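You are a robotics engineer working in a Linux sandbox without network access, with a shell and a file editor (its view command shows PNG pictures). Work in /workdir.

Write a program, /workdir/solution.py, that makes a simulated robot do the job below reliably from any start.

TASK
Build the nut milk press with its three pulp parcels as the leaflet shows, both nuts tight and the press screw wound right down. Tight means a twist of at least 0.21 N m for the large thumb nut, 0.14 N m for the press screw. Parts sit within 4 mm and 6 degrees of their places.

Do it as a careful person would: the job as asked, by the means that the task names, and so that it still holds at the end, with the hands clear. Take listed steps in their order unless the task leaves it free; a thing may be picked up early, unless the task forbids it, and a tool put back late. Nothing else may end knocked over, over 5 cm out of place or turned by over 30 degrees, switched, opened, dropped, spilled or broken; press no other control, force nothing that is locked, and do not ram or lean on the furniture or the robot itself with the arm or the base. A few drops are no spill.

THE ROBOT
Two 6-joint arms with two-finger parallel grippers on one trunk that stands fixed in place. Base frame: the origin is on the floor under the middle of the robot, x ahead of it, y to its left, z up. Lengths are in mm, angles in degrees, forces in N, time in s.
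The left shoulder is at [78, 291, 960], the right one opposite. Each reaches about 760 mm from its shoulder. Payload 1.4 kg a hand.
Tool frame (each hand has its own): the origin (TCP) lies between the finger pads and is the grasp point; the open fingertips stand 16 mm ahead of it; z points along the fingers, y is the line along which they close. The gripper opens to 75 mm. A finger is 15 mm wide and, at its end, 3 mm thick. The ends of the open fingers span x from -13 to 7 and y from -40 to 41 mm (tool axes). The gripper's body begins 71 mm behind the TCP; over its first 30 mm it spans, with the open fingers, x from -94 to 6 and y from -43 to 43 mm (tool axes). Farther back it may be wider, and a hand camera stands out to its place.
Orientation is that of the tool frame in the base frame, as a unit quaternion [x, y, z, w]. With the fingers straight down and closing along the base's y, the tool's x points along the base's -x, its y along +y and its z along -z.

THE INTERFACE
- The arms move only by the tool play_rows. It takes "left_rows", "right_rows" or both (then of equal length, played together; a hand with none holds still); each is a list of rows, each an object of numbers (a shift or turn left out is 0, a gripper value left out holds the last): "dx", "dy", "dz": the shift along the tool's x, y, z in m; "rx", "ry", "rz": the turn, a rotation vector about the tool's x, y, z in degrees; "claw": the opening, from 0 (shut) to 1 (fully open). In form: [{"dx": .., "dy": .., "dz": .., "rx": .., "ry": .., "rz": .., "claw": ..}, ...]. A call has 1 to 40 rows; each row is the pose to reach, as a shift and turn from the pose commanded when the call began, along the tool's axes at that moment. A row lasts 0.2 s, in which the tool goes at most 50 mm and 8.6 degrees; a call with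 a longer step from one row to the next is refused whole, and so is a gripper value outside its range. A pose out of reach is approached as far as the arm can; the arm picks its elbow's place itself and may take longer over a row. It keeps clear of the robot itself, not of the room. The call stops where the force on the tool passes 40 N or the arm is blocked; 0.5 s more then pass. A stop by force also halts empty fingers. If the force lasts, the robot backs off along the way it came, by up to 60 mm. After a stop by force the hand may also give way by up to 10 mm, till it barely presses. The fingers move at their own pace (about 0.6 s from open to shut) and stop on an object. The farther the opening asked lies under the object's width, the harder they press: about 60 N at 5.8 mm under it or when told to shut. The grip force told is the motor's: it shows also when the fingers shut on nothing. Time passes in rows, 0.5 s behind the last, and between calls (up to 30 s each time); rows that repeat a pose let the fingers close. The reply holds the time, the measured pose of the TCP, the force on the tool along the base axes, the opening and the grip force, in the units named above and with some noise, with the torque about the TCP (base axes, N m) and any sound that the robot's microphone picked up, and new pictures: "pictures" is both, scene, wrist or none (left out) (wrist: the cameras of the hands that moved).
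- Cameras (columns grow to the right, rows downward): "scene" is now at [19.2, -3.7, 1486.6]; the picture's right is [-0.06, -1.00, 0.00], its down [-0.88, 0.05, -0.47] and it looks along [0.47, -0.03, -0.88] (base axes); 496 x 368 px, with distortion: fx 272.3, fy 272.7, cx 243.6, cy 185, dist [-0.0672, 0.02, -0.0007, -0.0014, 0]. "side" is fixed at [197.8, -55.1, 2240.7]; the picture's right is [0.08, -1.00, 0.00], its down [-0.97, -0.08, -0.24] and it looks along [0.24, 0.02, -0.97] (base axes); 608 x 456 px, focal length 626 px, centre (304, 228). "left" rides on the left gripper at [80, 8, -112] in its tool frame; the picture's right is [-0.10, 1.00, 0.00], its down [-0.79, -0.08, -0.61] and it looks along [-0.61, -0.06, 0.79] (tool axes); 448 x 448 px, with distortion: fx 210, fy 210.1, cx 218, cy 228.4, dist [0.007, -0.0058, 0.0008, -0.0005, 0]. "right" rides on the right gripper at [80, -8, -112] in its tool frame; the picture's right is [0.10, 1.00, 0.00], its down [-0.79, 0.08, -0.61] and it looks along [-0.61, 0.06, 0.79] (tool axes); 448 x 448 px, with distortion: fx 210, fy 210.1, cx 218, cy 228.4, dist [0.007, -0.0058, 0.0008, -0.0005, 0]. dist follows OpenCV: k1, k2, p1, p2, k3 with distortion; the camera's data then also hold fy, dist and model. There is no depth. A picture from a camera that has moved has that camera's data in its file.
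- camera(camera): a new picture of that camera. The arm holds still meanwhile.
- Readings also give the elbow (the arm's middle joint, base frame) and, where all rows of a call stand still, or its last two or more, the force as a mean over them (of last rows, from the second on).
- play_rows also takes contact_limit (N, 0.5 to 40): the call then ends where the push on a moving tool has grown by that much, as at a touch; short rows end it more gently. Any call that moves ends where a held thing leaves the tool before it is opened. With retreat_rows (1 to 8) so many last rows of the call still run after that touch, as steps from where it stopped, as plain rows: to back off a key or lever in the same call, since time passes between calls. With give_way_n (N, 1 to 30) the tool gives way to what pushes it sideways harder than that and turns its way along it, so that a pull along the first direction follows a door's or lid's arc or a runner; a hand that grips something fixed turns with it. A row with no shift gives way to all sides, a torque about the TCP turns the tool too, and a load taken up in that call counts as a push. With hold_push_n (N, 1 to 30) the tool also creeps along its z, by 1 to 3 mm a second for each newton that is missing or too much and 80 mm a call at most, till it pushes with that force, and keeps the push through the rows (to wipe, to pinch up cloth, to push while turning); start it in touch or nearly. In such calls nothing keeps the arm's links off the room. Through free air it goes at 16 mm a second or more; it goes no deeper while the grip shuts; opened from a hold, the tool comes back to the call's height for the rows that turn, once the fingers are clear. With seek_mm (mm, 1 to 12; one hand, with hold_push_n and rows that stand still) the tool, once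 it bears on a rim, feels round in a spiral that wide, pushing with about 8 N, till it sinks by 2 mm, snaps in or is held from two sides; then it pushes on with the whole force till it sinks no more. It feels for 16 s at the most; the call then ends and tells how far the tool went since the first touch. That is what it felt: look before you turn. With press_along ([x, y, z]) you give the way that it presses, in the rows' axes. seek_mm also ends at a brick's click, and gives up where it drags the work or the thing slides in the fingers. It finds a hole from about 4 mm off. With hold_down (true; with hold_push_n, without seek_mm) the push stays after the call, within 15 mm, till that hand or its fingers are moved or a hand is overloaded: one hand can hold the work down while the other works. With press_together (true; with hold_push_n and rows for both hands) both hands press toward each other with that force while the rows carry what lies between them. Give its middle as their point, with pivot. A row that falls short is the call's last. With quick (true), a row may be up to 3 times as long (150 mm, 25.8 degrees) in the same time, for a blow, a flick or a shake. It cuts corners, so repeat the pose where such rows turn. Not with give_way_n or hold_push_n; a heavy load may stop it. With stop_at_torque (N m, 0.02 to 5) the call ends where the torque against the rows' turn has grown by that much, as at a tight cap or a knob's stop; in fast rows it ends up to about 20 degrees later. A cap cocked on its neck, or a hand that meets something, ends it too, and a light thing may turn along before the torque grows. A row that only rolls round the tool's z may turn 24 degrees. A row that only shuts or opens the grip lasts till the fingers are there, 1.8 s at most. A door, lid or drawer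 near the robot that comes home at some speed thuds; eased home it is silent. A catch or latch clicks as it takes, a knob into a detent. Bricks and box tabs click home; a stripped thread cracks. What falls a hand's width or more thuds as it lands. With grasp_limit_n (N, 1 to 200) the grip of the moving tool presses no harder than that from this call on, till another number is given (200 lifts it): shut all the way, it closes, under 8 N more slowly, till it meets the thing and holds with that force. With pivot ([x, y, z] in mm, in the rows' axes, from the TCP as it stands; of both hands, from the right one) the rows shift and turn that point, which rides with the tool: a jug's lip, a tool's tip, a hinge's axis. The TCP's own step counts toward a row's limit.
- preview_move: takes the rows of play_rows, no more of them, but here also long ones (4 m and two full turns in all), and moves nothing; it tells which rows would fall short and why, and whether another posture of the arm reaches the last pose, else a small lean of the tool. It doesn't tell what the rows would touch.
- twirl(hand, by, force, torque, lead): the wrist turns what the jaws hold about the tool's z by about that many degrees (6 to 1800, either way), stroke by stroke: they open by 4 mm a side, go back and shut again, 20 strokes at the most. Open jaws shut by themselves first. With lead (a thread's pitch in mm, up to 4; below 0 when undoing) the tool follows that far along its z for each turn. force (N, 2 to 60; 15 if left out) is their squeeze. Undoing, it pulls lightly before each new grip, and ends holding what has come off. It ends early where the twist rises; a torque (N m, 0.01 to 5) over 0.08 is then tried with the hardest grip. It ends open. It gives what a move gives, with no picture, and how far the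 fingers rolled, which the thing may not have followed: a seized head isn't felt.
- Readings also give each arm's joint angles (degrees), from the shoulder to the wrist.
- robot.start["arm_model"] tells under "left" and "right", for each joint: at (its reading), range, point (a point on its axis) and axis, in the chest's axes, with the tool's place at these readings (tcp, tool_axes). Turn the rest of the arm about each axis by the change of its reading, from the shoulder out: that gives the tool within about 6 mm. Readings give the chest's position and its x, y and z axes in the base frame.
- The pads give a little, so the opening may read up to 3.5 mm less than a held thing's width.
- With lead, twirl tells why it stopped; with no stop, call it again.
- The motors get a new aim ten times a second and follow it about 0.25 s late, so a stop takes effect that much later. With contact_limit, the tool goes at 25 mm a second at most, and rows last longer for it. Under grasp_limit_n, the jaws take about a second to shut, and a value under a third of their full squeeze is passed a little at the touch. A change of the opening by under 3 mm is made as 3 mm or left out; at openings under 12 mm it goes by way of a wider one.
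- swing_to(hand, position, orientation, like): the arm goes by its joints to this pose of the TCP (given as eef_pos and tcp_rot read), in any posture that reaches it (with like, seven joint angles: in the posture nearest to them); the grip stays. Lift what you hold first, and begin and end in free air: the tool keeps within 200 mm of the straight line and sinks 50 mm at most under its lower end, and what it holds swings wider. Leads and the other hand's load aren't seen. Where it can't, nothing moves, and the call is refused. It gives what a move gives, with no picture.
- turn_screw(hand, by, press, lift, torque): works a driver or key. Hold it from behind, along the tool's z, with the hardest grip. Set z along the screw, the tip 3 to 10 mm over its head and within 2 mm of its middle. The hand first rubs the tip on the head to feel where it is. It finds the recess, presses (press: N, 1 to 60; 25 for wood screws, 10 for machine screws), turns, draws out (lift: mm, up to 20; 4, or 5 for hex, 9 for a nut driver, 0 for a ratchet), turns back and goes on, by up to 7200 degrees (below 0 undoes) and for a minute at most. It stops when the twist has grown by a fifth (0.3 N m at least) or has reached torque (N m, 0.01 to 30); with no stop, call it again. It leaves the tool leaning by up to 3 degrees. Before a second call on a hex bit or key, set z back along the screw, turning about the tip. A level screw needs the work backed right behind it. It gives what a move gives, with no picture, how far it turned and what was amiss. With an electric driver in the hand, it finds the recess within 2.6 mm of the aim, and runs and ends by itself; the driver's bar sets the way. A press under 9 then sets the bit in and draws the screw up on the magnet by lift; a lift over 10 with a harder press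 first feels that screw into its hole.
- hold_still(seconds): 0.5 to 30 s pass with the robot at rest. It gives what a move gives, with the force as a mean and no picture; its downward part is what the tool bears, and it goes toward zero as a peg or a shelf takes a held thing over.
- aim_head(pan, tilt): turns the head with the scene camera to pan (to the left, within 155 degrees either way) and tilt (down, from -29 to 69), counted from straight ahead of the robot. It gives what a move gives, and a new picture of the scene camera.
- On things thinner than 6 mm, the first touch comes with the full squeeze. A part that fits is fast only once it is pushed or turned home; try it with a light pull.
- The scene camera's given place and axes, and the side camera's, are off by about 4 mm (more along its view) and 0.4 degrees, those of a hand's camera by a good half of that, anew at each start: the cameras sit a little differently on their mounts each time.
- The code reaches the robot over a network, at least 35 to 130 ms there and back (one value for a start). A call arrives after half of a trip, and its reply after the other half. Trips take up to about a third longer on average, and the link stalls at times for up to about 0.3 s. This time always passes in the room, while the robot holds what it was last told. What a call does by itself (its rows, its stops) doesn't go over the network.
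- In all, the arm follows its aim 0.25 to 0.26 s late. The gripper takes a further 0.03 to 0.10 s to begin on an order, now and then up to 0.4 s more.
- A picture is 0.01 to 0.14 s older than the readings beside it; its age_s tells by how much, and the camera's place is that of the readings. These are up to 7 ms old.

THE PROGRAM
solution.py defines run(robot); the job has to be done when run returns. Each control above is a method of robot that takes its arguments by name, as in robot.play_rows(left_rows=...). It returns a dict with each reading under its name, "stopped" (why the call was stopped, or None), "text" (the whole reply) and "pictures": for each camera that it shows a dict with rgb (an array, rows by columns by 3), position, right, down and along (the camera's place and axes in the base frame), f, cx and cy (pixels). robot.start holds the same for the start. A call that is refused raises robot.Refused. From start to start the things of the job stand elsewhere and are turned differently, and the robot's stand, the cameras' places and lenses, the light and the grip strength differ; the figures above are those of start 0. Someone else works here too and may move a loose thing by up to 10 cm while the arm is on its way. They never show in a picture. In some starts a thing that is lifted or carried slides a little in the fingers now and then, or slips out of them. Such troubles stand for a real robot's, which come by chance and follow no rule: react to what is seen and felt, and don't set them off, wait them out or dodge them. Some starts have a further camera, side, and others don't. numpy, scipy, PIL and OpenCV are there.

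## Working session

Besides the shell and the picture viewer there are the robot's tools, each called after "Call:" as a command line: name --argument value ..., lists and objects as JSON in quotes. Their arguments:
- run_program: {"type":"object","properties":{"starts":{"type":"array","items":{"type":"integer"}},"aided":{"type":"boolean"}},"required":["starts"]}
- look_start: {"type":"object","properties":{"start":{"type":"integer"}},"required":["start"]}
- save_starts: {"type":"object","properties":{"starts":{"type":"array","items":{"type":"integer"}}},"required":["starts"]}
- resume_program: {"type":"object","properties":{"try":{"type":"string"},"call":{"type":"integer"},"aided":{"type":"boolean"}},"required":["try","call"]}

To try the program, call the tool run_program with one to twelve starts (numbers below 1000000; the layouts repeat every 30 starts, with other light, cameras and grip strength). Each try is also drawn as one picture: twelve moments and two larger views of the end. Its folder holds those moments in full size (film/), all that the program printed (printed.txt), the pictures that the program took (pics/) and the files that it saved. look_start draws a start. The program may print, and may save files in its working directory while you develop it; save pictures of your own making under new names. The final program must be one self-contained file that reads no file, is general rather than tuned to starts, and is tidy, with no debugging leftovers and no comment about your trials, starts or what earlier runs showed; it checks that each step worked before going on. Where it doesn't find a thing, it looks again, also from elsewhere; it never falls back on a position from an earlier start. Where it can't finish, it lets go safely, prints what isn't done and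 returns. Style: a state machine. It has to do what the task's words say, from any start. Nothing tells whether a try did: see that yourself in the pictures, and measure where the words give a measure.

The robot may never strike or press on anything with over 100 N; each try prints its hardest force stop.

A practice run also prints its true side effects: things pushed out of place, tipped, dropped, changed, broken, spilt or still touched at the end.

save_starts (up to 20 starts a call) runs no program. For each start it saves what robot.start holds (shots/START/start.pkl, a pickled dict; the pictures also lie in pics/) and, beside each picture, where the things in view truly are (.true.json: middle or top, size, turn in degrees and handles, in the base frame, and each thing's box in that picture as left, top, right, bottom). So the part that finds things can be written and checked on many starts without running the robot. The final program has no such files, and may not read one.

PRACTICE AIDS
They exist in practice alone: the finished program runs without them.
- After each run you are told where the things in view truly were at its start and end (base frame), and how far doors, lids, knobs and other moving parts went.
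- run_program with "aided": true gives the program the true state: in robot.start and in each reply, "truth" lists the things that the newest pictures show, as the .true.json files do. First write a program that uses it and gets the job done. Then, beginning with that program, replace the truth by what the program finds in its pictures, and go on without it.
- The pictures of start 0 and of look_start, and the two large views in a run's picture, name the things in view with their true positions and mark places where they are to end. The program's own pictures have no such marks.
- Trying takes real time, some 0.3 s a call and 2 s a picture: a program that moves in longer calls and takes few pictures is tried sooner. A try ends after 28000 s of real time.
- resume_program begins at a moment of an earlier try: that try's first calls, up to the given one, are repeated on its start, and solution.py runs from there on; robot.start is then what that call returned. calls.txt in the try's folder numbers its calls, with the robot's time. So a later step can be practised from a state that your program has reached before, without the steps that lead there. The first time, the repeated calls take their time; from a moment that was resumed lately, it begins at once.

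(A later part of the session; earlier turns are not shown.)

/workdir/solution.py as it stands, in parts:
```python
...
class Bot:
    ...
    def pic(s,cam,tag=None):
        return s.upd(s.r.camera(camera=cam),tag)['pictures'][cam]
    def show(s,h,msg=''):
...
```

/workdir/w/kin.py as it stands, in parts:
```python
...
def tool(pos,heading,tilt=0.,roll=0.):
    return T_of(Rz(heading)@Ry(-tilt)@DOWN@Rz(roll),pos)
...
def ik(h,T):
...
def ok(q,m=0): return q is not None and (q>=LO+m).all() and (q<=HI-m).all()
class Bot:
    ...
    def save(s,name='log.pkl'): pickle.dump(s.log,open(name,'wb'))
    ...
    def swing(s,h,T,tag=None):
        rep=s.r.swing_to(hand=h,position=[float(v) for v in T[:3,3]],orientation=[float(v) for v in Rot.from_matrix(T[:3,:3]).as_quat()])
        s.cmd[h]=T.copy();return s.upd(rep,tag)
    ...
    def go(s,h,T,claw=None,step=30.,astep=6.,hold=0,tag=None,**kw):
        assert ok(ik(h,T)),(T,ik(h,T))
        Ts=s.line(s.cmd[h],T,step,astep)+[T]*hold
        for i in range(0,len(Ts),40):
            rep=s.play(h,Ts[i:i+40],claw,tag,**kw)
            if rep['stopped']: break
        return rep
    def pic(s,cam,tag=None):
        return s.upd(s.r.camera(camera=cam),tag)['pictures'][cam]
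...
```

```bash
cd /workdir; cut -c1-150 runs/004_start0/printed.txt | head -72
```

```text
swing t 1.2 pos [389.3 329.2 930.5] lag [-0.53  0.79 -1.35 -1.14  0.4   2.27] F [-6.4, 1.7, -1.7] M [-0.06, 0.09, 0.04] open 75.0 0.0
0.0 t 2.0 pos [390.6 329.7 930.6] lag [-0.33  0.79 -1.25 -0.94  0.4   0.47] F [-5.4, 0.2, -1.9] M [-0.02, 0.07, 0.04] open 75.0 0.1
0.5 t 2.8 pos [390.7 331.3 930.8] lag [-0.03  0.29 -0.65 -0.44  0.9   0.57] F [-2.3, -0.7, 0.1] M [-0.08, 0.04, 0.07] open 75.0 0.0
1.0 t 3.6 pos [389.7 333.2 931.1] lag [ 0.27 -0.21 -0.15 -0.14  1.1   0.77] F [-1.1, -0.4, -1.8] M [-0.1, -0.03, 0.07] open 75.0 0.1
1.5 t 4.5 pos [389.5 336.9 931.4] lag [ 0.47 -0.71  0.35  0.36  1.1   0.77] F [5.1, -1.0, 0.9] M [-0.1, -0.02, 0.1] open 75.0 0.0
2.0 t 5.3 pos [386.2 342.  929.9] lag [ 0.37 -1.11  0.35  0.76  1.2   0.57] F [7.5, -0.3, 1.2] M [-0.1, -0.05, 0.03] open 75.0 0.1
2.5 t 6.1 pos [381.9 346.2 927.8] lag [ 0.27 -1.61  0.05  1.16  1.2   0.77] F [7.2, 0.3, 0.0] M [-0.13, -0.08, 0.1] open 75.0 0.0
3.0 t 7.0 pos [379.3 350.6 928.5] lag [ 0.27 -2.01  0.55  1.26  1.2   0.67] F [7.5, 0.1, 0.9] M [-0.07, -0.1, 0.03] open 75.0 0.1
3.5 t 7.8 pos [376.2 353.9 931. ] lag [ 0.47 -2.21  0.95  1.06  1.2   0.67] F [6.9, -0.5, 1.4] M [-0.07, -0.08, 0.08] open 75.0 0.0
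4.0 t 8.6 pos [371.2 358.3 933.2] lag [ 0.47 -1.81  0.75  1.36  1.2   0.57] F [7.0, 0.2, 0.6] M [-0.09, -0.11, 0.05] open 75.0 0.0
3.5 t 9.4 pos [370.8 357.2 933.4] lag [ 0.17 -1.31  0.15  0.76  0.7   0.07] F [2.4, 0.0, -1.2] M [-0.05, -0.06, 0.0] open 75.0 0.0
3.0 t 10.2 pos [371.4 355.9 932.8] lag [-0.13 -0.81 -0.35  0.36  0.2  -0.33] F [-1.7, 0.9, -3.3] M [-0.04, -0.07, -0.04] open 75.0 0.1
2.5 t 11.1 pos [372.1 353.6 933. ] lag [-0.33 -0.31 -0.85 -0.04 -0.2  -0.63] F [-2.2, -0.1, -0.9] M [0.02, 0.0, -0.06] open 75.0 0.1
2.0 t 11.9 pos [374.  350.7 933.5] lag [-0.33  0.19 -1.05 -0.54 -0.6  -0.73] F [-4.7, 0.3, -1.9] M [0.06, 0.04, -0.09] open 75.0 0.1
1.5 t 12.7 pos [376.7 345.9 934.1] lag [-0.13  0.59 -1.35 -0.84 -1.   -0.43] F [-5.0, -0.1, -2.8] M [0.06, 0.08, -0.08] open 75.0 0.0
1.0 t 13.5 pos [381.7 344.4 936.5] lag [-0.43  1.09 -0.95 -1.04 -1.3  -0.53] F [-7.6, -0.7, -1.1] M [0.09, 0.12, -0.04] open 75.0 0.0
0.5 t 14.3 pos [385.6 339.2 935.7] lag [-0.23  1.29 -1.05 -1.24 -1.3  -0.63] F [-7.6, 0.5, -0.8] M [0.12, 0.11, -0.05] open 75.0 0.1
0.0 t 15.2 pos [391.2 335.3 934.7] lag [-0.33  1.09 -0.75 -1.34 -1.2  -0.53] F [-7.0, 0.0, -2.1] M [0.1, 0.11, -0.03] open 75.0 0.0
-0.5 t 16.0 pos [395.2 330.6 933.4] lag [-0.33  1.19 -0.85 -1.34 -1.1  -0.83] F [-7.4, -0.3, -1.1] M [0.06, 0.08, -0.07] open 75.0 0.1
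-1.0 t 16.8 pos [399.4 325.9 932.2] lag [-0.23  1.39 -1.05 -1.24 -1.2  -0.63] F [-6.7, 0.2, -1.5] M [0.09, 0.08, -0.02] open 75.0 0.1
-1.5 t 17.6 pos [404.2 321.4 930.7] lag [-0.33  1.29 -0.95 -1.14 -1.1  -0.53] F [-6.9, -0.5, -1.1] M [0.07, 0.09, -0.03] open 75.0 0.2
-2.0 t 18.4 pos [408.7 317.3 928.9] lag [-0.43  1.39 -1.15 -0.94 -1.   -0.73] F [-6.0, 0.2, -1.6] M [0.11, 0.12, -0.05] open 75.0 0.0
-2.5 t 19.4 pos [413.  312.1 927.1] lag [-0.33  1.19 -1.05 -1.14 -1.1  -0.83] F [-7.2, 0.6, -1.1] M [0.07, 0.09, -0.06] open 75.0 0.1
-3.0 t 20.2 pos [417.1 308.5 926.4] lag [-0.43  1.39 -1.05 -1.14 -1.2  -0.63] F [-7.6, -0.4, -1.4] M [0.08, 0.1, -0.05] open 75.0 0.0
-3.5 t 21.0 pos [421.1 302.8 924.8] lag [-0.33  1.59 -1.45 -0.84 -1.3  -0.63] F [-7.6, 0.5, -1.6] M [0.11, 0.11, -0.07] open 75.0 0.0
-4.0 t 22.1 pos [425.7 297.6 923.3] lag [-0.33  1.39 -1.15 -1.04 -1.1  -0.63] F [-7.3, 0.1, -2.1] M [0.09, 0.06, -0.06] open 75.0 0.0
-3.5 t 22.9 pos [426.2 299.  923.6] lag [-0.03  0.89 -0.65 -0.44 -0.6  -0.13] F [-0.6, -0.4, 0.9] M [0.08, 0.07, -0.02] open 75.0 0.2
-3.0 t 23.8 pos [425.7 300.2 923.8] lag [ 0.27  0.39 -0.15  0.06 -0.2   0.27] F [2.4, -0.4, 1.3] M [0.02, 0.04, 0.0] open 75.0 0.0
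-2.5 t 24.6 pos [425.9 305.1 923.9] lag [ 0.07 -0.11  0.35  0.46  0.3   0.47] F [3.7, -0.1, 1.1] M [-0.04, -0.04, 0.06] open 75.0 0.1
-2.0 t 25.5 pos [423.  307.5 922.2] lag [ 0.27 -0.51  0.35  0.86  0.7   0.47] F [3.9, 0.3, 1.0] M [-0.05, -0.1, 0.01] open 75.0 0.1
-1.5 t 26.4 pos [419.  310.6 919.9] lag [ 0.37 -1.01  0.25  1.26  1.1   0.77] F [5.4, -0.7, 0.7] M [-0.06, -0.06, 0.06] open 75.0 0.1
-1.0 t 27.3 pos [415.8 315.2 920.4] lag [ 0.37 -1.51  0.75  1.06  1.2   0.77] F [6.0, -0.6, 0.7] M [-0.09, -0.07, 0.05] open 75.0 0.0
-0.5 t 28.1 pos [410.8 320.2 919. ] lag [ 0.27 -1.81  0.35  1.26  1.3   0.57] F [8.2, 0.0, -0.1] M [-0.07, -0.07, 0.05] open 75.0 0.1
0.0 t 29.0 pos [406.6 324.3 920.9] lag [ 0.37 -1.91  0.65  1.06  1.3   0.77] F [7.3, -0.7, -0.2] M [-0.09, -0.1, 0.05] open 75.0 0.1
hold t 32.6 pos [406.3 325.2 921.3] lag [ 0.27 -1.81  0.55  1.06  1.    0.57] F [6.2, 0.0, 1.2] M [-0.05, -0.09, 0.05] open 75.0 0.0
swing t 33.8 pos [633.4 335.2 988.3] lag [-0.22  1.79 -1.22 -3.71 -1.23 -0.84] F [-9.3, -0.3, -2.7] M [0.09, 0.13, 0.04] open 75.0 0.0
0.0 t 34.6 pos [640.4 335.6 992.8] lag [-0.22  1.49 -1.02 -1.61 -1.23 -0.64] F [-8.8, -0.7, -2.9] M [0.15, 0.09, 0.05] open 75.0 0.0
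0.5 t 35.4 pos [641.4 337.7 993.3] lag [ 0.08  0.99 -0.52 -0.91 -0.73 -0.24] F [-6.3, -0.4, -0.9] M [0.05, 0.05, 0.04] open 75.0 0.1
1.0 t 36.3 pos [640.9 339.6 993.6] lag [ 0.38  0.59 -0.02 -0.41 -0.33  0.26] F [-1.3, 0.1, 0.2] M [-0.02, 0.05, 0.06] open 75.0 0.0
1.5 t 37.1 pos [640.4 346.1 993.8] lag [ 0.28  0.09  0.48 -0.01  0.17  0.66] F [3.3, 0.1, 1.6] M [-0.06, -0.01, 0.02] open 75.0 0.0
2.0 t 37.9 pos [639.4 350.9 992.8] lag [ 0.38 -0.41  0.88  0.49  0.57  0.76] F [5.8, -0.1, 1.1] M [-0.07, 0.01, 0.01] open 75.0 0.1
2.5 t 38.7 pos [636.7 357.4 988.2] lag [ 0.28 -0.91  0.78  0.99  0.97  0.96] F [7.4, 0.2, 2.2] M [-0.09, -0.11, -0.02] open 75.0 0.0
3.0 t 39.5 pos [633.7 362.1 984.7] lag [ 0.38 -1.31  0.78  1.29  1.37  0.76] F [7.9, -0.3, 1.7] M [-0.07, -0.12, -0.04] open 75.0 0.0
3.5 t 40.4 pos [629.3 369.3 978.9] lag [ 0.38 -1.81  0.58  1.39  1.17  0.56] F [9.0, 0.9, 1.1] M [-0.08, -0.14, -0.06] open 75.0 0.1
4.0 t 41.2 pos [625.3 375.9 976.5] lag [ 0.28 -2.31  0.98  0.99  1.27  0.76] F [9.8, 0.8, 0.5] M [-0.11, -0.11, -0.02] open 75.0 0.1
3.5 t 42.0 pos [625.2 374.  976.1] lag [-0.02 -1.71  0.48  0.49  0.67  0.26] F [6.3, 0.7, -0.4] M [-0.06, -0.06, -0.05] open 75.0 0.0
3.0 t 42.8 pos [625.4 372.6 976.2] lag [-0.42 -1.21 -0.02 -0.01  0.27 -0.24] F [5.4, 0.7, -0.4] M [0.0, 0.05, -0.01] open 75.0 0.1
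2.5 t 43.7 pos [626.2 368.1 976.2] lag [-0.42 -0.71 -0.62 -0.51 -0.13 -0.54] F [3.2, -0.3, 0.7] M [0.08, 0.08, 0.01] open 75.0 0.1
2.0 t 44.5 pos [627.  362.3 976. ] lag [-0.42 -0.31 -1.12 -0.91 -0.63 -0.94] F [0.1, 0.8, -0.6] M [0.08, 0.07, -0.01] open 75.0 0.1
1.5 t 45.3 pos [628.7 356.4 976.4] lag [-0.42  0.19 -1.52 -1.11 -1.03 -0.54] F [-5.2, 0.6, -0.9] M [0.06, 0.15, 0.03] open 75.0 0.1
1.0 t 46.1 pos [632.4 350.3 982.1] lag [-0.32  0.69 -1.42 -1.41 -1.33 -0.84] F [-6.3, 0.2, -2.4] M [0.08, 0.12, 0.1] open 75.0 0.1
0.5 t 47.0 pos [636.6 343.2 987.1] lag [-0.32  1.19 -1.32 -1.31 -1.33 -0.84] F [-7.5, -0.7, -2.0] M [0.08, 0.11, 0.05] open 75.0 0.0
0.0 t 47.9 pos [639.9 336.6 991.5] lag [-0.32  1.59 -1.42 -1.31 -1.23 -0.94] F [-8.6, -0.2, -2.1] M [0.1, 0.09, 0.07] open 75.0 0.1
-0.5 t 48.7 pos [644.  330.5 992.7] lag [-0.32  1.59 -1.12 -1.61 -1.23 -0.84] F [-9.8, -0.7, -2.2] M [0.11, 0.12, 0.03] open 75.0 0.0
-1.0 t 49.5 pos [646.8 324.4 993. ] lag [-0.52  1.79 -1.32 -1.61 -0.93 -0.74] F [-8.0, -0.2, -1.7] M [0.11, 0.13, 0.04] open 75.0 0.1
-1.5 t 50.4 pos [651.6 316.5 993.1] lag [-0.32  1.59 -1.22 -1.41 -1.13 -0.84] F [-8.0, 0.4, -1.7] M [0.12, 0.12, 0.07] open 75.0 0.0
-2.0 t 51.2 pos [653.9 309.6 992.4] lag [-0.32  1.79 -1.72 -1.31 -1.23 -0.84] F [-9.8, 0.0, -2.4] M [0.09, 0.13, 0.05] open 75.0 0.1
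-2.5 t 52.0 pos [657.2 303.1 993.9] lag [-0.42  1.79 -1.52 -1.51 -1.13 -0.64] F [-9.4, 0.7, -2.2] M [0.11, 0.09, 0.04] open 75.0 0.0
-3.0 t 52.9 pos [661.7 295.9 994.2] lag [-0.32  1.69 -1.32 -1.31 -1.23 -0.74] F [-8.6, 1.1, -1.2] M [0.14, 0.07, 0.08] open 75.0 0.1
-3.5 t 53.8 pos [664.  288.  994.1] lag [-0.22  1.89 -1.72 -1.01 -1.23 -0.84] F [-9.9, -0.1, -1.9] M [0.11, 0.15, 0.05] open 75.0 0.1
-4.0 t 54.6 pos [666.6 281.2 993.8] lag [-0.22  1.89 -1.92 -1.01 -1.53 -0.74] F [-11.0, 0.1, -1.8] M [0.08, 0.07, 0.04] open 75.0 0.0
-3.5 t 55.4 pos [667.5 282.7 995. ] lag [ 0.08  1.39 -1.22 -0.51 -0.93 -0.24] F [-6.1, -0.1, 0.0] M [0.05, 0.1, 0.06] open 75.0 0.0
-3.0 t 56.2 pos [667.7 284.9 995. ] lag [ 0.48  0.89 -0.72 -0.01 -0.43  0.26] F [-3.9, 0.2, -0.7] M [-0.02, 0.02, 0.07] open 75.0 0.2
-2.5 t 57.1 pos [667.7 291.3 995.2] lag [ 0.38  0.39 -0.22  0.39 -0.03  0.66] F [0.4, -0.2, 1.8] M [-0.02, 0.0, 0.01] open 75.0 0.1
-2.0 t 57.9 pos [667.5 297.2 995.2] lag [ 0.38 -0.11  0.28  0.89  0.37  0.76] F [1.5, -0.5, 0.9] M [-0.07, -0.05, -0.03] open 75.0 0.0
-1.5 t 58.8 pos [666.8 302.6 993.9] lag [ 0.38 -0.61  0.58  1.39  0.77  0.66] F [6.5, -0.5, 1.3] M [-0.1, -0.08, -0.05] open 75.0 0.1
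-1.0 t 59.6 pos [664.3 308.5 990.1] lag [ 0.48 -1.01  0.78  1.29  0.87  0.76] F [6.5, 0.5, 1.9] M [-0.09, -0.09, -0.06] open 75.0 0.0
-0.5 t 60.4 pos [661.3 316.2 985.4] lag [ 0.38 -1.51  0.78  1.39  1.17  0.86] F [8.6, 0.0, 0.8] M [-0.07, -0.09, -0.02] open 75.0 0.0
0.0 t 61.3 pos [658.  322.4 979.7] lag [ 0.38 -2.01  0.68  1.49  1.07  0.76] F [8.4, -0.1, 0.3] M [-0.14, -0.1, -0.08] open 75.0 0.1
hold t 64.9 pos [657.4 323.3 979.3] lag [ 0.38 -1.91  0.68  1.39  1.07  0.76] F [7.6, 1.9, -0.5] M [-0.09, -0.11, -0.04] open 75.0 0.1
swing t 66.0 pos [ 434.8 -297.8  898.3] lag [-0.6   0.84 -1.75 -1.7  -0.2   2.8 ] F [-6.0, 1.8, -1.3] M [-0.06, 0.1, 0.04] open 75.0 0.1
0.0 t 67.0 pos [ 438.4 -298.2  898.7] lag [-0.3   0.84 -1.65 -0.9  -0.2   1.  ] F [-6.7, 0.3, -1.2] M [0.0, 0.11, 0.07] open 75.0 0.1
```

```bash
cd /workdir; cat w/kin.py > solution.py; cat >> solution.py <<'E'
def aimed(target,dist,heading,tilt,roll):
    "tool pose whose camera sees target a little above the finger gap"
    T=tool([0,0,0],heading,tilt,roll);R=T[:3,:3]
    T[:3,3]=np.array(target,float)-R@(np.array([80,0,-112])+dist*np.array([-0.2,0,0.98]))
    return T
def run(robot):
    b=Bot(robot);t0=time.time();rng=np.random.default_rng(0)
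    def shot(h,T,tag):
        if not ok(ik(h,T),2): print('skip',tag,T[:3,3]);return False
        up=b.cmd[h].copy();up[2,3]=max(up[2,3],975);U=T.copy();U[2,3]=max(U[2,3],975)
        for X in (up,U):
            if ok(ik(h,X)) and np.abs(X-b.cmd[h]).max()>1e-6: b.go(h,X,step=45,astep=8)
        b.go(h,T,hold=3);b.pic(h,tag);return True
    b.swing('right',tool([300,-400,980],0,0))
    b.swing('left',tool([300,400,1000],0,0))
    n=0
    while n<24:
        T=aimed([437+rng.uniform(-40,40),300+rng.uniform(-80,80),800],rng.uniform(300,400),rng.uniform(-50,50),rng.uniform(-5,55),rng.uniform(-90,90))
        if T[2,3]>975 and ok(ik('left',T),5): shot('left',T,'base');n+=1
    for p,d,hd,tl in [([460,300,900],260,0,60),([460,300,840],260,0,70),([470,395,930],170,20,60),([226,335,770],200,0,-20),([300,340,750],170,0,0),([256,125,760],180,-40,0),([256,125,760],180,-40,30),
        ([381,622,745],220,45,10),([381,700,745],170,45,30),([566,580,750],220,30,40),([566,500,750],170,30,45),([281,640,750],220,50,0),([281,640,750],170,50,20),([281,550,750],170,50,0),([192,518,750],170,50,0),([330,335,770],190,0,10)]:
        shot('left',aimed(p,d,hd,tl,0),'part')
    shot('left',tool([250,550,980],40,0),'park')
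    for p,d,hd,tl in [([538,78,750],220,35,40),([538,78,750],190,20,50),([538,78,750],280,35,20),([227,7,755],170,60,0),([227,7,755],170,60,30),([299,-14,750],165,50,0),([299,-14,750],165,50,35),([394,-63,745],165,35,10),([394,-63,745],165,35,45),([326,-162,750],190,25,0),([706,18,745],260,26,60),([226,335,775],250,70,60)]:
        shot('right',aimed(p,d,hd,tl,0),'part')
    print(time.time()-t0)
    b.save()
E
```

```text
(no output)
```

Call:
run_program --starts '[32,62]'

```text
start 32: the program ran to its end; ended at 225 s after 168 calls; force stops 0; side effects: none; picture: runs/005_start32/film.png
truly, at the start (base frame, mm): press base middle [437.0, 300.0, 846.0], turned -99.0 degrees; catch cup middle [256.0, 125.0, 758.0], turned 0.0 degrees; brass sieve middle [227.0, 7.0, 752.0], turned -123.0 degrees; drip pan middle [538.0, 78.0, 748.0], turned -90.0 degrees; short drain rack middle [706.0, 18.0, 745.0], turned 17.0 degrees; pulp parcel middle [362.0, 115.0, 748.0], turned 13.0 degrees; long press rack middle [381.0, 622.0, 744.0], turned 93.0 degrees; pulp parcel middle [385.0, 31.0, 748.0], turned 2.0 degrees; long press rack middle [464.0, 566.0, 744.0], turned -90.0 degrees; pulp parcel middle [326.0, -162.0, 748.0], turned -92.0 degrees; pressing board middle [566.0, 580.0, 748.0], turned 86.0 degrees; red thrust block middle [193.0, 517.0, 748.0], turned -39.0 degrees; green cross bar middle [281.0, 640.0, 747.0], turned 95.0 degrees; steel collar middle [455.0, -86.0, 744.0], turned 76.0 degrees; steel collar middle [394.0, -63.0, 744.0], turned 132.0 degrees; large thumb nut middle [299.0, -14.0, 747.0], turned -95.0 degrees
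truly, at the end (base frame, mm): press base middle [437.0, 301.0, 846.0], turned -99.0 degrees; catch cup middle [256.0, 125.0, 758.0], turned 0.0 degrees; brass sieve middle [227.0, 7.0, 752.0], turned -123.0 degrees; drip pan middle [538.0, 78.0, 748.0], turned -90.0 degrees; short drain rack middle [706.0, 18.0, 745.0], turned 17.0 degrees; pulp parcel middle [362.0, 115.0, 748.0], turned 13.0 degrees; long press rack middle [381.0, 622.0, 744.0], turned 93.0 degrees; pulp parcel middle [385.0, 31.0, 748.0], turned 2.0 degrees; long press rack middle [464.0, 566.0, 744.0], turned -90.0 degrees; pulp parcel middle [326.0, -162.0, 748.0], turned -92.0 degrees; pressing board middle [566.0, 580.0, 748.0], turned 86.0 degrees; red thrust block middle [193.0, 517.0, 748.0], turned -39.0 degrees; green cross bar middle [281.0, 640.0, 747.0], turned 95.0 degrees; steel collar middle [455.0, -86.0, 744.0], turned 76.0 degrees; steel collar middle [394.0, -63.0, 744.0], turned 132.0 degrees; large thumb nut middle [299.0, -14.0, 747.0], turned -95.0 degrees
skip part [335.39 300.   915.15]
skip part [510.97  59.08 910.81]
151.1643030643463

start 62: the program ran to its end; ended at 228 s after 168 calls; force stops 0; side effects: none; picture: runs/005_start62/film.png
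truly, at the start (base frame, mm): press base middle [437.0, 300.0, 846.0], turned -99.0 degrees; catch cup middle [256.0, 125.0, 758.0], turned 0.0 degrees; brass sieve middle [227.0, 7.0, 752.0], turned -123.0 degrees; drip pan middle [538.0, 78.0, 748.0], turned -90.0 degrees; short drain rack middle [706.0, 18.0, 745.0], turned 17.0 degrees; pulp parcel middle [362.0, 115.0, 748.0], turned 13.0 degrees; long press rack middle [381.0, 622.0, 744.0], turned 93.0 degrees; pulp parcel middle [385.0, 31.0, 748.0], turned 2.0 degrees; long press rack middle [464.0, 566.0, 744.0], turned -90.0 degrees; pulp parcel middle [326.0, -162.0, 748.0], turned -92.0 degrees; pressing board middle [566.0, 580.0, 748.0], turned 86.0 degrees; red thrust block middle [193.0, 517.0, 748.0], turned -39.0 degrees; green cross bar middle [281.0, 640.0, 747.0], turned 95.0 degrees; steel collar middle [455.0, -86.0, 744.0], turned 76.0 degrees; steel collar middle [394.0, -63.0, 744.0], turned 132.0 degrees; large thumb nut middle [299.0, -14.0, 747.0], turned -95.0 degrees
truly, at the end (base frame, mm): press base middle [437.0, 301.0, 846.0], turned -99.0 degrees; catch cup middle [256.0, 125.0, 758.0], turned 0.0 degrees; brass sieve middle [227.0, 7.0, 752.0], turned -123.0 degrees; drip pan middle [538.0, 78.0, 748.0], turned -90.0 degrees; short drain rack middle [706.0, 18.0, 745.0], turned 17.0 degrees; pulp parcel middle [362.0, 115.0, 748.0], turned 13.0 degrees; long press rack middle [381.0, 622.0, 744.0], turned 93.0 degrees; pulp parcel middle [385.0, 31.0, 748.0], turned 2.0 degrees; long press rack middle [464.0, 566.0, 744.0], turned -90.0 degrees; pulp parcel middle [326.0, -162.0, 748.0], turned -92.0 degrees; pressing board middle [566.0, 580.0, 748.0], turned 86.0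 degrees; red thrust block middle [193.0, 517.0, 748.0], turned -39.0 degrees; green cross bar middle [281.0, 640.0, 747.0], turned 95.0 degrees; steel collar middle [455.0, -86.0, 744.0], turned 76.0 degrees; steel collar middle [394.0, -63.0, 744.0], turned 132.0 degrees; large thumb nut middle [299.0, -14.0, 747.0], turned -95.0 degrees
skip part [335.39 300.   915.15]
skip part [510.97  59.08 910.81]
146.06974601745605
```

```bash
cd /workdir; ls -la --time-style=full-iso runs/005_start32 runs/005_start62 solution.py; cat > w/mont.py <<'E'
import sys,pickle,numpy as np,cv2
def pics(run):
    L=pickle.load(open(f'/workdir/runs/{run}/log.pkl','rb'));out=[]
    for e in L:
        for c,p in (e['rep'].get('pictures') or {}).items(): out.append((c,p,e))
    return out
def mont(ims,cols,path,scale=1,labels=None):
    ims=[cv2.resize(i,None,fx=scale,fy=scale,interpolation=cv2.INTER_CUBIC if scale>1 else cv2.INTER_AREA) if scale!=1 else i for i in ims]
    h=max(i.shape[0] for i in ims);w=max(i.shape[1] for i in ims);rows=-(-len(ims)//cols)
    W=np.zeros((rows*h,cols*w,3),np.uint8)
    for k,i in enumerate(ims):
        y,x=k//cols*h,k%cols*w;W[y:y+i.shape[0],x:x+i.shape[1]]=i
        if labels is not None: cv2.putText(W,str(labels[k]),(x+3,y+14),cv2.FONT_HERSHEY_SIMPLEX,.5,(255,255,0),1)
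    cv2.imwrite(path,W[:,:,::-1])
E
cd w; python3 -c "
from mont import *
P=pics('005_start62');print(len(P))
mont([p['rgb'][::-1,::-1] for c,p,e in P[24:]],6,'a.png',0.72,range(24,len(P)))
"
```

```text
-rw-r--r-- 1 agent agent 6446 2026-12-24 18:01:23.379606998 +0000 solution.py

runs/005_start32:
total 31572
drwxr-xr-x 4 agent agent     4096 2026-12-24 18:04:26.750117199 +0000 .
drwxr-xr-x 6 agent agent     4096 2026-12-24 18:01:39.338124717 +0000 ..
-rw-r--r-- 1 agent agent     3352 1970-01-01 00:00:00.000000000 +0000 calls.txt
drwxr-xr-x 2 agent agent     4096 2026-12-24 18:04:26.722117200 +0000 film
-rw-r--r-- 1 agent agent  1267068 1970-01-01 00:00:00.000000000 +0000 film.png
-rw-r--r-- 1 agent agent 31024537 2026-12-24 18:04:11.262117894 +0000 log.pkl
drwxr-xr-x 2 agent agent     4096 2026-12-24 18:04:11.197476606 +0000 pics
-rw-r--r-- 1 agent agent       84 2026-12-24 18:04:11.210117897 +0000 printed.txt
-rw-r--r-- 1 agent agent     6446 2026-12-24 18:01:38.859419197 +0000 solution.py

runs/005_start62:
total 31556
drwxr-xr-x 4 agent agent     4096 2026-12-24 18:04:23.126117362 +0000 .
drwxr-xr-x 6 agent agent     4096 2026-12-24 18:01:39.338124717 +0000 ..
-rw-r--r-- 1 agent agent     3353 1970-01-01 00:00:00.000000000 +0000 calls.txt
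drwxr-xr-x 2 agent agent     4096 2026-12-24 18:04:23.094117363 +0000 film
-rw-r--r-- 1 agent agent  1252481 1970-01-01 00:00:00.000000000 +0000 film.png
-rw-r--r-- 1 agent agent 31024581 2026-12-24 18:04:06.458118110 +0000 log.pkl
drwxr-xr-x 2 agent agent     4096 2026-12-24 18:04:06.329366000 +0000 pics
-rw-r--r-- 1 agent agent       85 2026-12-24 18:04:06.342118115 +0000 printed.txt
-rw-r--r-- 1 agent agent     6446 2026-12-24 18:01:39.344519452 +0000 solution.py
51
```

View /workdir/w/a.png

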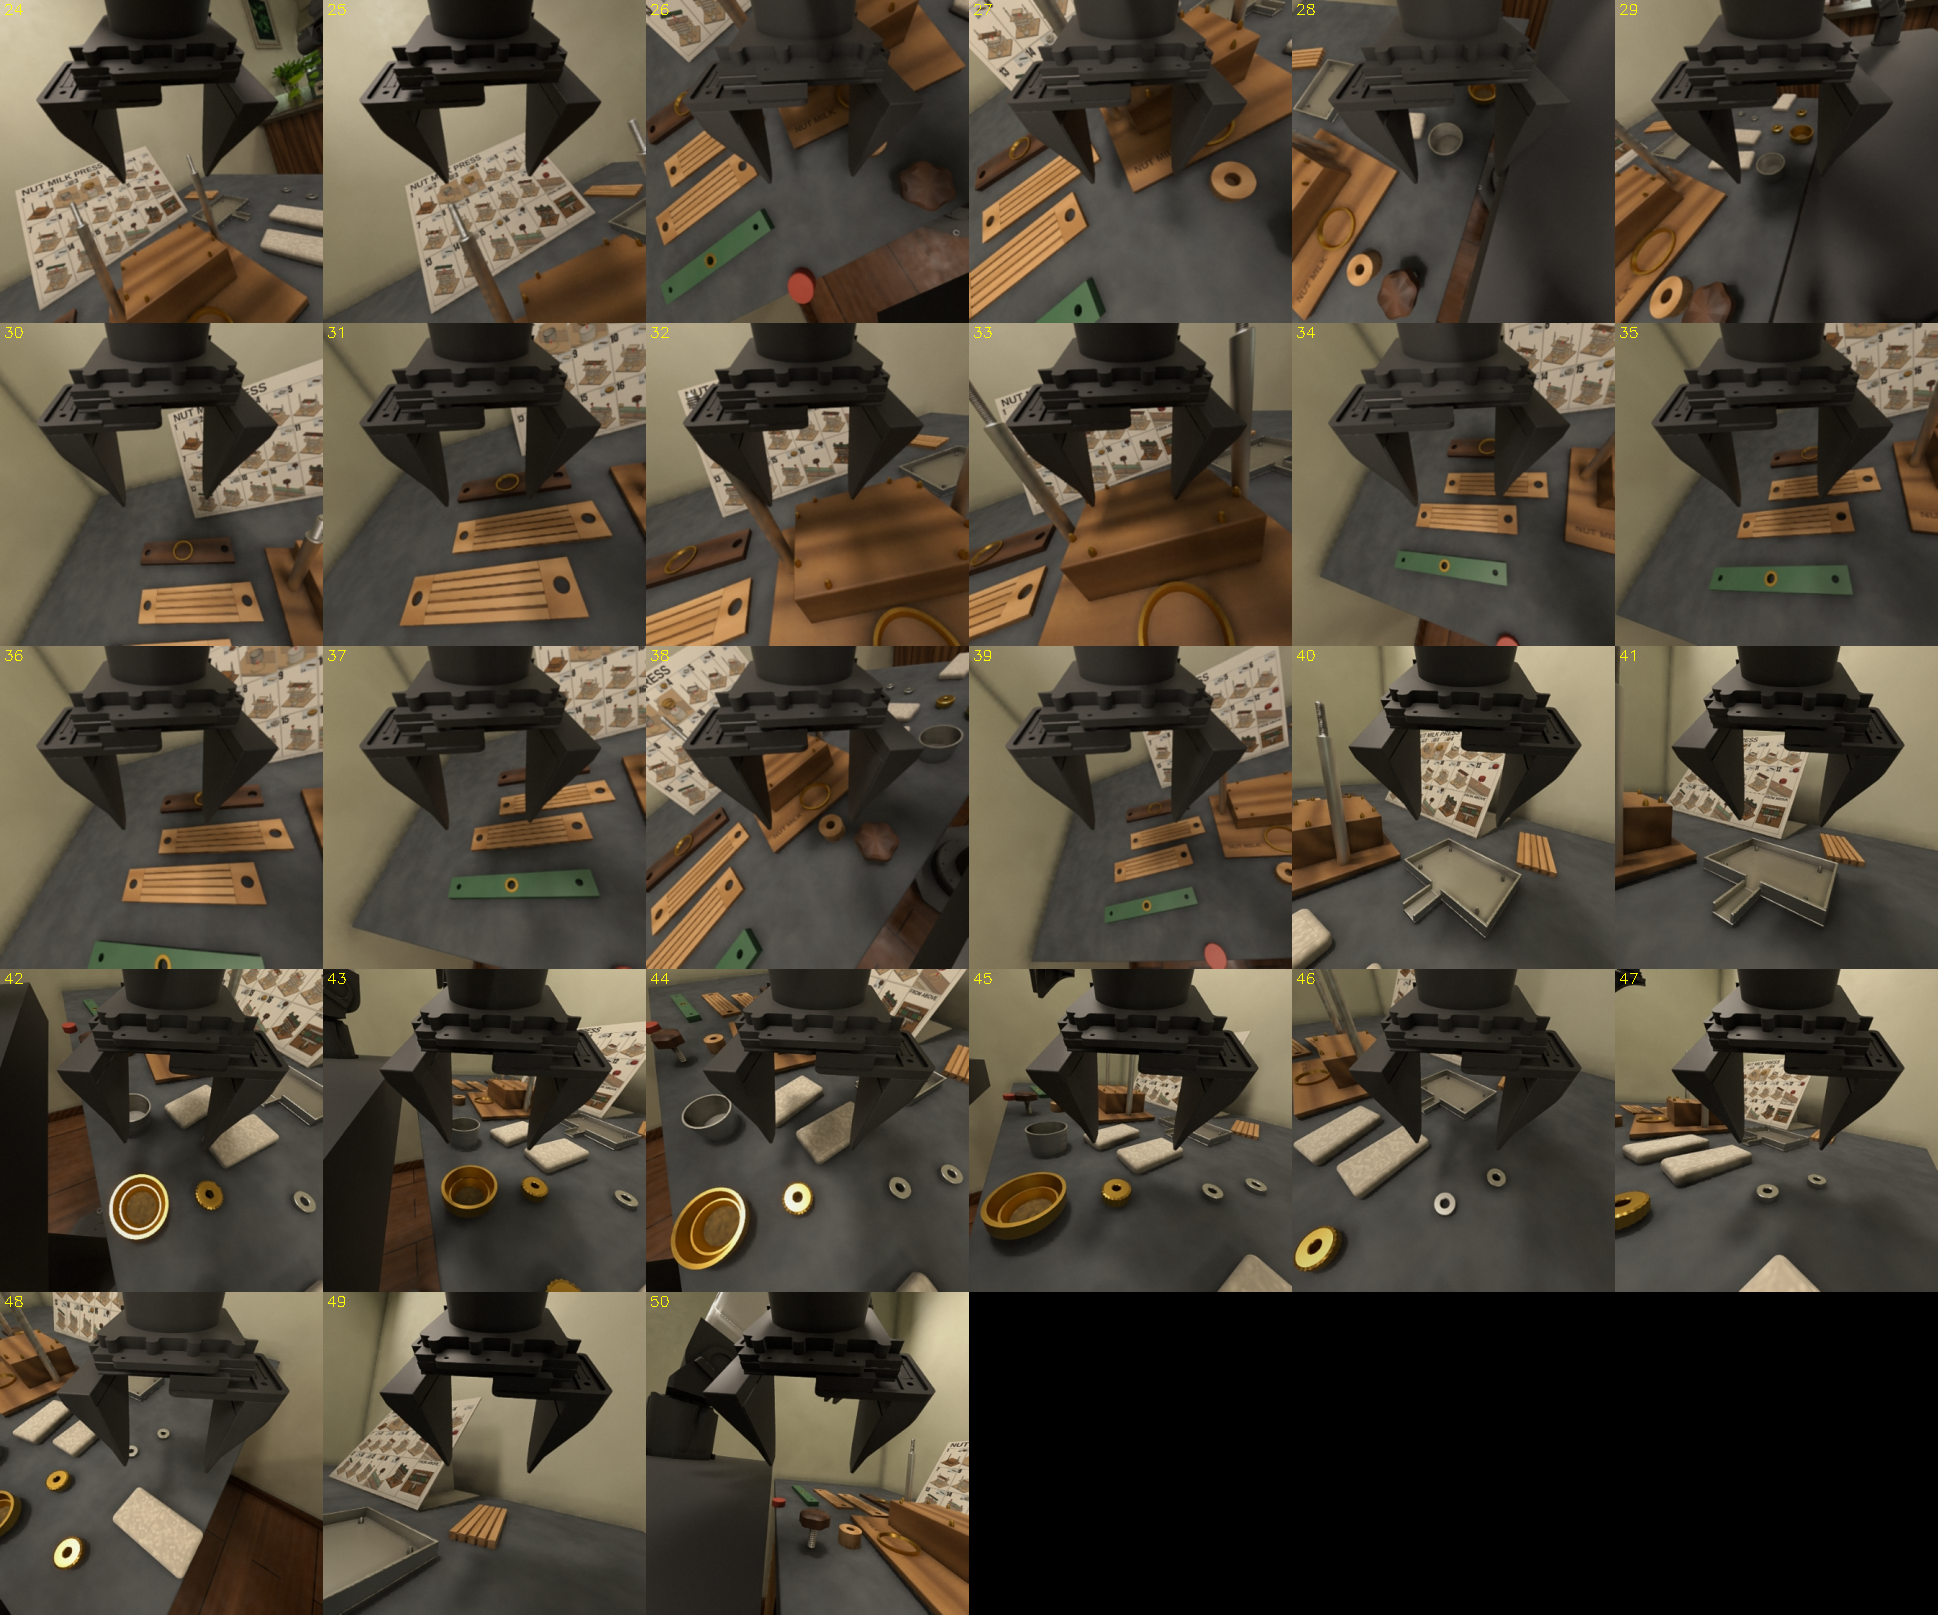

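```bash
cd /workdir/w; python3 -c "
from kin import *
L=pickle.load(open('../runs/005_start62/log.pkl','rb'))
keys=set()
for i,e in enumerate(L):
    r=e['rep']
    if 'left_eef_pos' not in r: continue
    d=np.array(r['left_eef_pos'])-e['cmd']['left'][:3,3]
    new=set(r)-keys;keys|=new
    ex={k:r[k] for k in r if not any(k.startswith(x) for x in ('left_','right_','chest','head','clock','text','pictures','stopped'))}
    if i<75 and not r.get('pictures'): print(i,d,ex,r['left_joint angles'])
print(keys)
print(set(l.split(':')[0] for e in L for l in e['rep']['text'].split('\n')))
" | cut -c1-260
```

```text
0 [ 0.1 -0.2  0. ] {} [-17.0, 11.1, 0.0, 92.4, 75.6, 89.9, -18.2]
1 [11.1  1.6 -3.4] {} [-19.1, 7.6, 0.0, 92.5, 78.6, 89.9, -18.7]
2 [-7.47  0.99 -2.67] {"left joints allow a turn about the tool's z of": [70.0, -190.0]} [-20.4, -28.5, 0.0, 132.9, 45.3, 56.7, -48.4]
3 [-2.87  0.19  0.33] {"left joints allow a turn about the tool's z of": [70.0, -190.0]} [-20.5, -28.5, 0.0, 133.0, 44.1, 55.4, -49.3]
5 [ 0.47 -2.28 -0.39] {"left joints allow a turn about the tool's z of": [190.0, -50.0]} [6.0, -7.3, 0.0, 113.4, 48.4, 100.8, 57.6]
6 [-1.73 -1.38 -0.89] {"left joints allow a turn about the tool's z of": [190.0, -50.0]} [6.0, -7.3, 0.0, 113.4, 49.2, 101.2, 59.2]
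8 [ 0.54  5.97 -2.71] {"left joints allow a turn about the tool's z of": [110.0, -140.0]} [-32.3, -12.5, 0.0, 104.8, 64.0, 71.8, -6.8]
9 [-2.76  1.67 -3.31] {"left joints allow a turn about the tool's z of": [110.0, -140.0]} [-32.4, -12.5, 0.0, 104.8, 65.4, 70.3, -9.9]
11 [-0.06  6.29 -0.35] {"left joints allow a turn about the tool's z of": [100.0, -150.0]} [-68.9, -3.4, 0.0, 118.8, 67.3, 44.6, -17.1]
12 [1.14 4.99 1.25] {"left joints allow a turn about the tool's z of": [100.0, -150.0]} [-69.0, -3.4, 0.0, 118.8, 67.7, 43.7, -17.6]
14 [ 3.05 -7.66  1.15] {"left joints allow a turn about the tool's z of": [110.0, -130.0]} [13.5, 14.4, 0.0, 85.2, 66.4, 92.4, -8.6]
15 [-0.55 -3.76  1.35] {"left joints allow a turn about the tool's z of": [110.0, -130.0]} [13.5, 14.5, 0.0, 85.1, 67.5, 93.4, -8.9]
17 [-1.07  5.98  4.68] {"left joints allow a turn about the tool's z of": [0.0, -250.0]} [-16.0, -32.8, 0.0, 131.0, 51.7, 80.2, -106.3]
18 [1.73 2.28 5.18] {"left joints allow a turn about the tool's z of": [0.0, -250.0]} [-16.1, -32.8, 0.0, 131.1, 51.7, 78.8, -109.2]
20 [ 3.48 -1.03 -1.27] {"left joints allow a turn about the tool's z of": [70.0, -170.0]} [9.5, -11.7, 0.0, 107.4, 56.2, 92.8, -45.6]
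21 [-0.22 -0.93 -3.47] {"left joints allow a turn about the tool's z of": [70.0, -170.0]} [9.5, -11.5, 0.0, 107.3, 57.1, 93.2, -43.5]
23 [ 6.83 -1.97 -1.21] {"left joints allow a turn about the tool's z of": [210.0, -40.0]} [-6.8, -17.4, 0.0, 106.1, 68.6, 99.3, 69.1]
24 [ 7.03 -2.27 -1.21] {"left joints allow a turn about the tool's z of": [210.0, -40.0]} [-6.9, -17.4, 0.0, 106.1, 68.9, 99.3, 70.6]
26 [-4.75  4.63  9.22] {"left joints allow a turn about the tool's z of": [40.0, -200.0]} [-0.7, -5.1, 0.0, 107.3, 56.0, 92.5, -72.0]
27 [-3.35  4.73  9.52] {"left joints allow a turn about the tool's z of": [40.0, -200.0]} [-0.7, -5.1, 0.0, 107.3, 56.0, 92.5, -73.8]
29 [-0.36  4.04 -1.9 ] {"left joints allow a turn about the tool's z of": [110.0, -140.0]} [-50.4, 13.2, 0.0, 94.2, 76.2, 54.0, -14.4]
30 [ 0.64  2.74 -0.6 ] {"left joints allow a turn about the tool's z of": [110.0, -140.0]} [-50.4, 13.2, 0.0, 94.2, 76.4, 53.6, -13.5]
32 [-4.57  1.55 -6.67] {"left joints allow a turn about the tool's z of": [100.0, -140.0]} [-50.1, 13.1, 0.0, 98.4, 74.0, 46.7, -15.4]
33 [-2.37  1.35 -5.77] {"left joints allow a turn about the tool's z of": [100.0, -140.0]} [-50.1, 13.1, 0.0, 98.4, 73.6, 45.9, -15.9]
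35 [-3.08 -4.33 -1.08] {"left joints allow a turn about the tool's z of": [90.0, -150.0]} [0.9, -4.1, 0.0, 111.3, 45.8, 77.9, -25.9]
36 [-1.48 -0.73 -0.88] {"left joints allow a turn about the tool's z of": [90.0, -150.0]} [1.0, -4.1, 0.0, 111.4, 45.4, 79.2, -26.5]
38 [ 2.89 -4.08 -2.3 ] {"left joints allow a turn about the tool's z of": [90.0, -150.0]} [4.6, 5.6, 0.0, 100.6, 55.7, 99.4, -24.8]
39 [-0.51 -0.28 -1.  ] {"left joints allow a turn about the tool's z of": [90.0, -150.0]} [4.7, 5.6, 0.0, 100.5, 56.6, 100.9, -24.5]
41 [ 3.68  7.64 -1.58] {"left joints allow a turn about the tool's z of": [110.0, -130.0]} [10.6, 8.9, 0.0, 93.0, 65.7, 96.7, -12.8]
42 [-1.12  6.34 -2.18] {"left joints allow a turn about the tool's z of": [110.0, -130.0]} [10.6, 9.1, 0.0, 92.8, 66.9, 96.3, -11.5]
44 [  4.31   1.02 -10.58] {"left joints allow a turn about the tool's z of": [20.0, -220.0]} [-9.5, 8.2, 0.0, 81.6, 80.6, 86.1, -90.8]
45 [  4.11   0.12 -10.38] {"left joints allow a turn about the tool's z of": [20.0, -220.0]} [-9.5, 8.2, 0.0, 81.5, 81.1, 85.9, -93.2]
47 [-24.12  96.44  32.81] {'left hand out of reach, approached as far as the arm can': 'row 4 (row 4: joint 6 at its end (1 is at the shoulder); short by 2.0 mm and 4.0 degrees)', "left joints allow a turn about the tool's z of": [0.0, -80.0]} [-7.1, 7.5, 0.0,
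48 [-23.92  96.14  33.11] {"left joints allow a turn about the tool's z of": [0.0, -80.0]} [-7.1, 7.5, 0.0, 82.6, 82.1, 86.0, -116.8]
50 [ 24.33 -16.51  64.78] {'left hand out of reach, approached as far as the arm can': 'row 1 (row 1: joint 6 at its end (1 is at the shoulder); short by 8.0 mm and 7.0 degrees)', "left joints allow a turn about the tool's z of": [0.0, -80.0]} [-6.6, 7.3, 0.0,
51 [ 23.93 -16.81  64.68] {"left joints allow a turn about the tool's z of": [0.0, -80.0]} [-6.6, 7.3, 0.0, 82.9, 82.2, 86.0, -117.0]
53 [ 47.19 -30.14  -7.76] {'left hand out of reach, approached as far as the arm can': 'row 1 (row 1: joint 6 at its end (1 is at the shoulder); short by 6.0 mm and 8.0 degrees)', "left joints allow a turn about the tool's z of": [0.0, -80.0]} [-6.1, 7.3, 0.0,
54 [ 47.09 -30.24  -7.86] {"left joints allow a turn about the tool's z of": [0.0, -80.0]} [-6.1, 7.3, 0.0, 82.9, 82.5, 86.1, -117.1]
56 [-24.92  15.73 -46.66] {"left joints allow a turn about the tool's z of": [210.0, -40.0]} [26.3, -21.7, 0.0, 118.6, 67.4, 111.7, 66.3]
57 [-25.72  16.13 -46.86] {"left joints allow a turn about the tool's z of": [210.0, -40.0]} [26.4, -21.9, 0.0, 118.7, 67.8, 112.2, 68.7]
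59 [-18.1    3.32 -37.57] {"left joints allow a turn about the tool's z of": [50.0, -200.0]} [23.0, -11.2, 0.0, 116.4, 60.4, 106.2, -61.2]
60 [-16.8    3.02 -37.17] {"left joints allow a turn about the tool's z of": [50.0, -200.0]} [23.0, -11.2, 0.0, 116.4, 60.4, 106.1, -62.9]
62 [-21.05  20.   -35.48] {"left joints allow a turn about the tool's z of": [60.0, -190.0]} [30.8, -6.8, 0.0, 127.1, 51.5, 119.3, -57.4]
63 [-21.05  20.   -35.48] {"left joints allow a turn about the tool's z of": [60.0, -190.0]} [31.0, -6.7, 0.0, 127.1, 51.4, 119.5, -57.2]
65 [39.92 48.17 15.51] {"left joints allow a turn about the tool's z of": [30.0, -220.0]} [-31.5, -33.0, 0.0, 128.2, 52.3, 74.3, -76.1]
66 [41.12 42.07 14.71] {"left joints allow a turn about the tool's z of": [30.0, -220.0]} [-31.7, -33.0, 0.0, 128.1, 53.0, 72.1, -77.0]
68 [ 15.91 -18.52 -23.77] {"left joints allow a turn about the tool's z of": [160.0, -80.0]} [1.3, 11.9, 0.0, 96.6, 53.6, 112.1, 33.2]
69 [ 12.41 -18.62 -24.17] {"left joints allow a turn about the tool's z of": [160.0, -80.0]} [1.3, 11.9, 0.0, 96.5, 54.8, 112.5, 35.0]
71 [47.   23.43  6.02] {"left joints allow a turn about the tool's z of": [90.0, -150.0]} [-32.1, -3.7, 0.0, 105.0, 58.2, 70.5, -22.7]
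72 [46.2  19.13  7.12] {"left joints allow a turn about the tool's z of": [90.0, -150.0]} [-32.2, -3.7, 0.0, 104.8, 59.2, 68.7, -25.2]
74 [ -8.03  -0.4  -36.35] {"left joints allow a turn about the tool's z of": [90.0, -160.0]} [-2.6, -31.8, 0.0, 143.2, 21.4, 77.9, -30.4]
{'right_opening', 'right_tcp_rot', "left joints allow a turn about the tool's z of", 'left hand out of reach, approached as far as the arm can', 'left_eef_pos', 'right_gripper_force', 'left_wrist_torque', 'text', 'left_opening', 'right_joint angles', "right jo
{'right_opening', 'left_eef_pos', 'left_opening', 'right_joint angles', 'clock', 'left_elbow', 'right_wrist_torque', 'right_eef_pos', 'right_mean force', 'taken', 'left_tcp_rot', 'left_joint angles', 'right hand out of reach, approached as far as the arm can',
```

```bash
cd /workdir/w; python3 -c "
from mont import *
P=pics('005_start62')
def cr(i,x,y,w=150,h=150):
    im=P[i][1]['rgb'][::-1,::-1][y:y+h,x:x+w];return np.clip(im*1.5,0,255).astype(np.uint8)
mont([cr(40,150,260,180,150),cr(41,120,250,190,150),cr(45,0,260,190,150),cr(43,150,240,190,150),cr(46,0,290,190,150),cr(50,200,270,190,150),cr(49,100,250,190,150),cr(47,170,230,190,150),cr(40,0,60,190,150),cr(25,130,250,190,150),cr(33,200,200,248,150),cr(44,0,150,190,150)],3,'a.png',2.8)
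"
```

```text
(no output)
```

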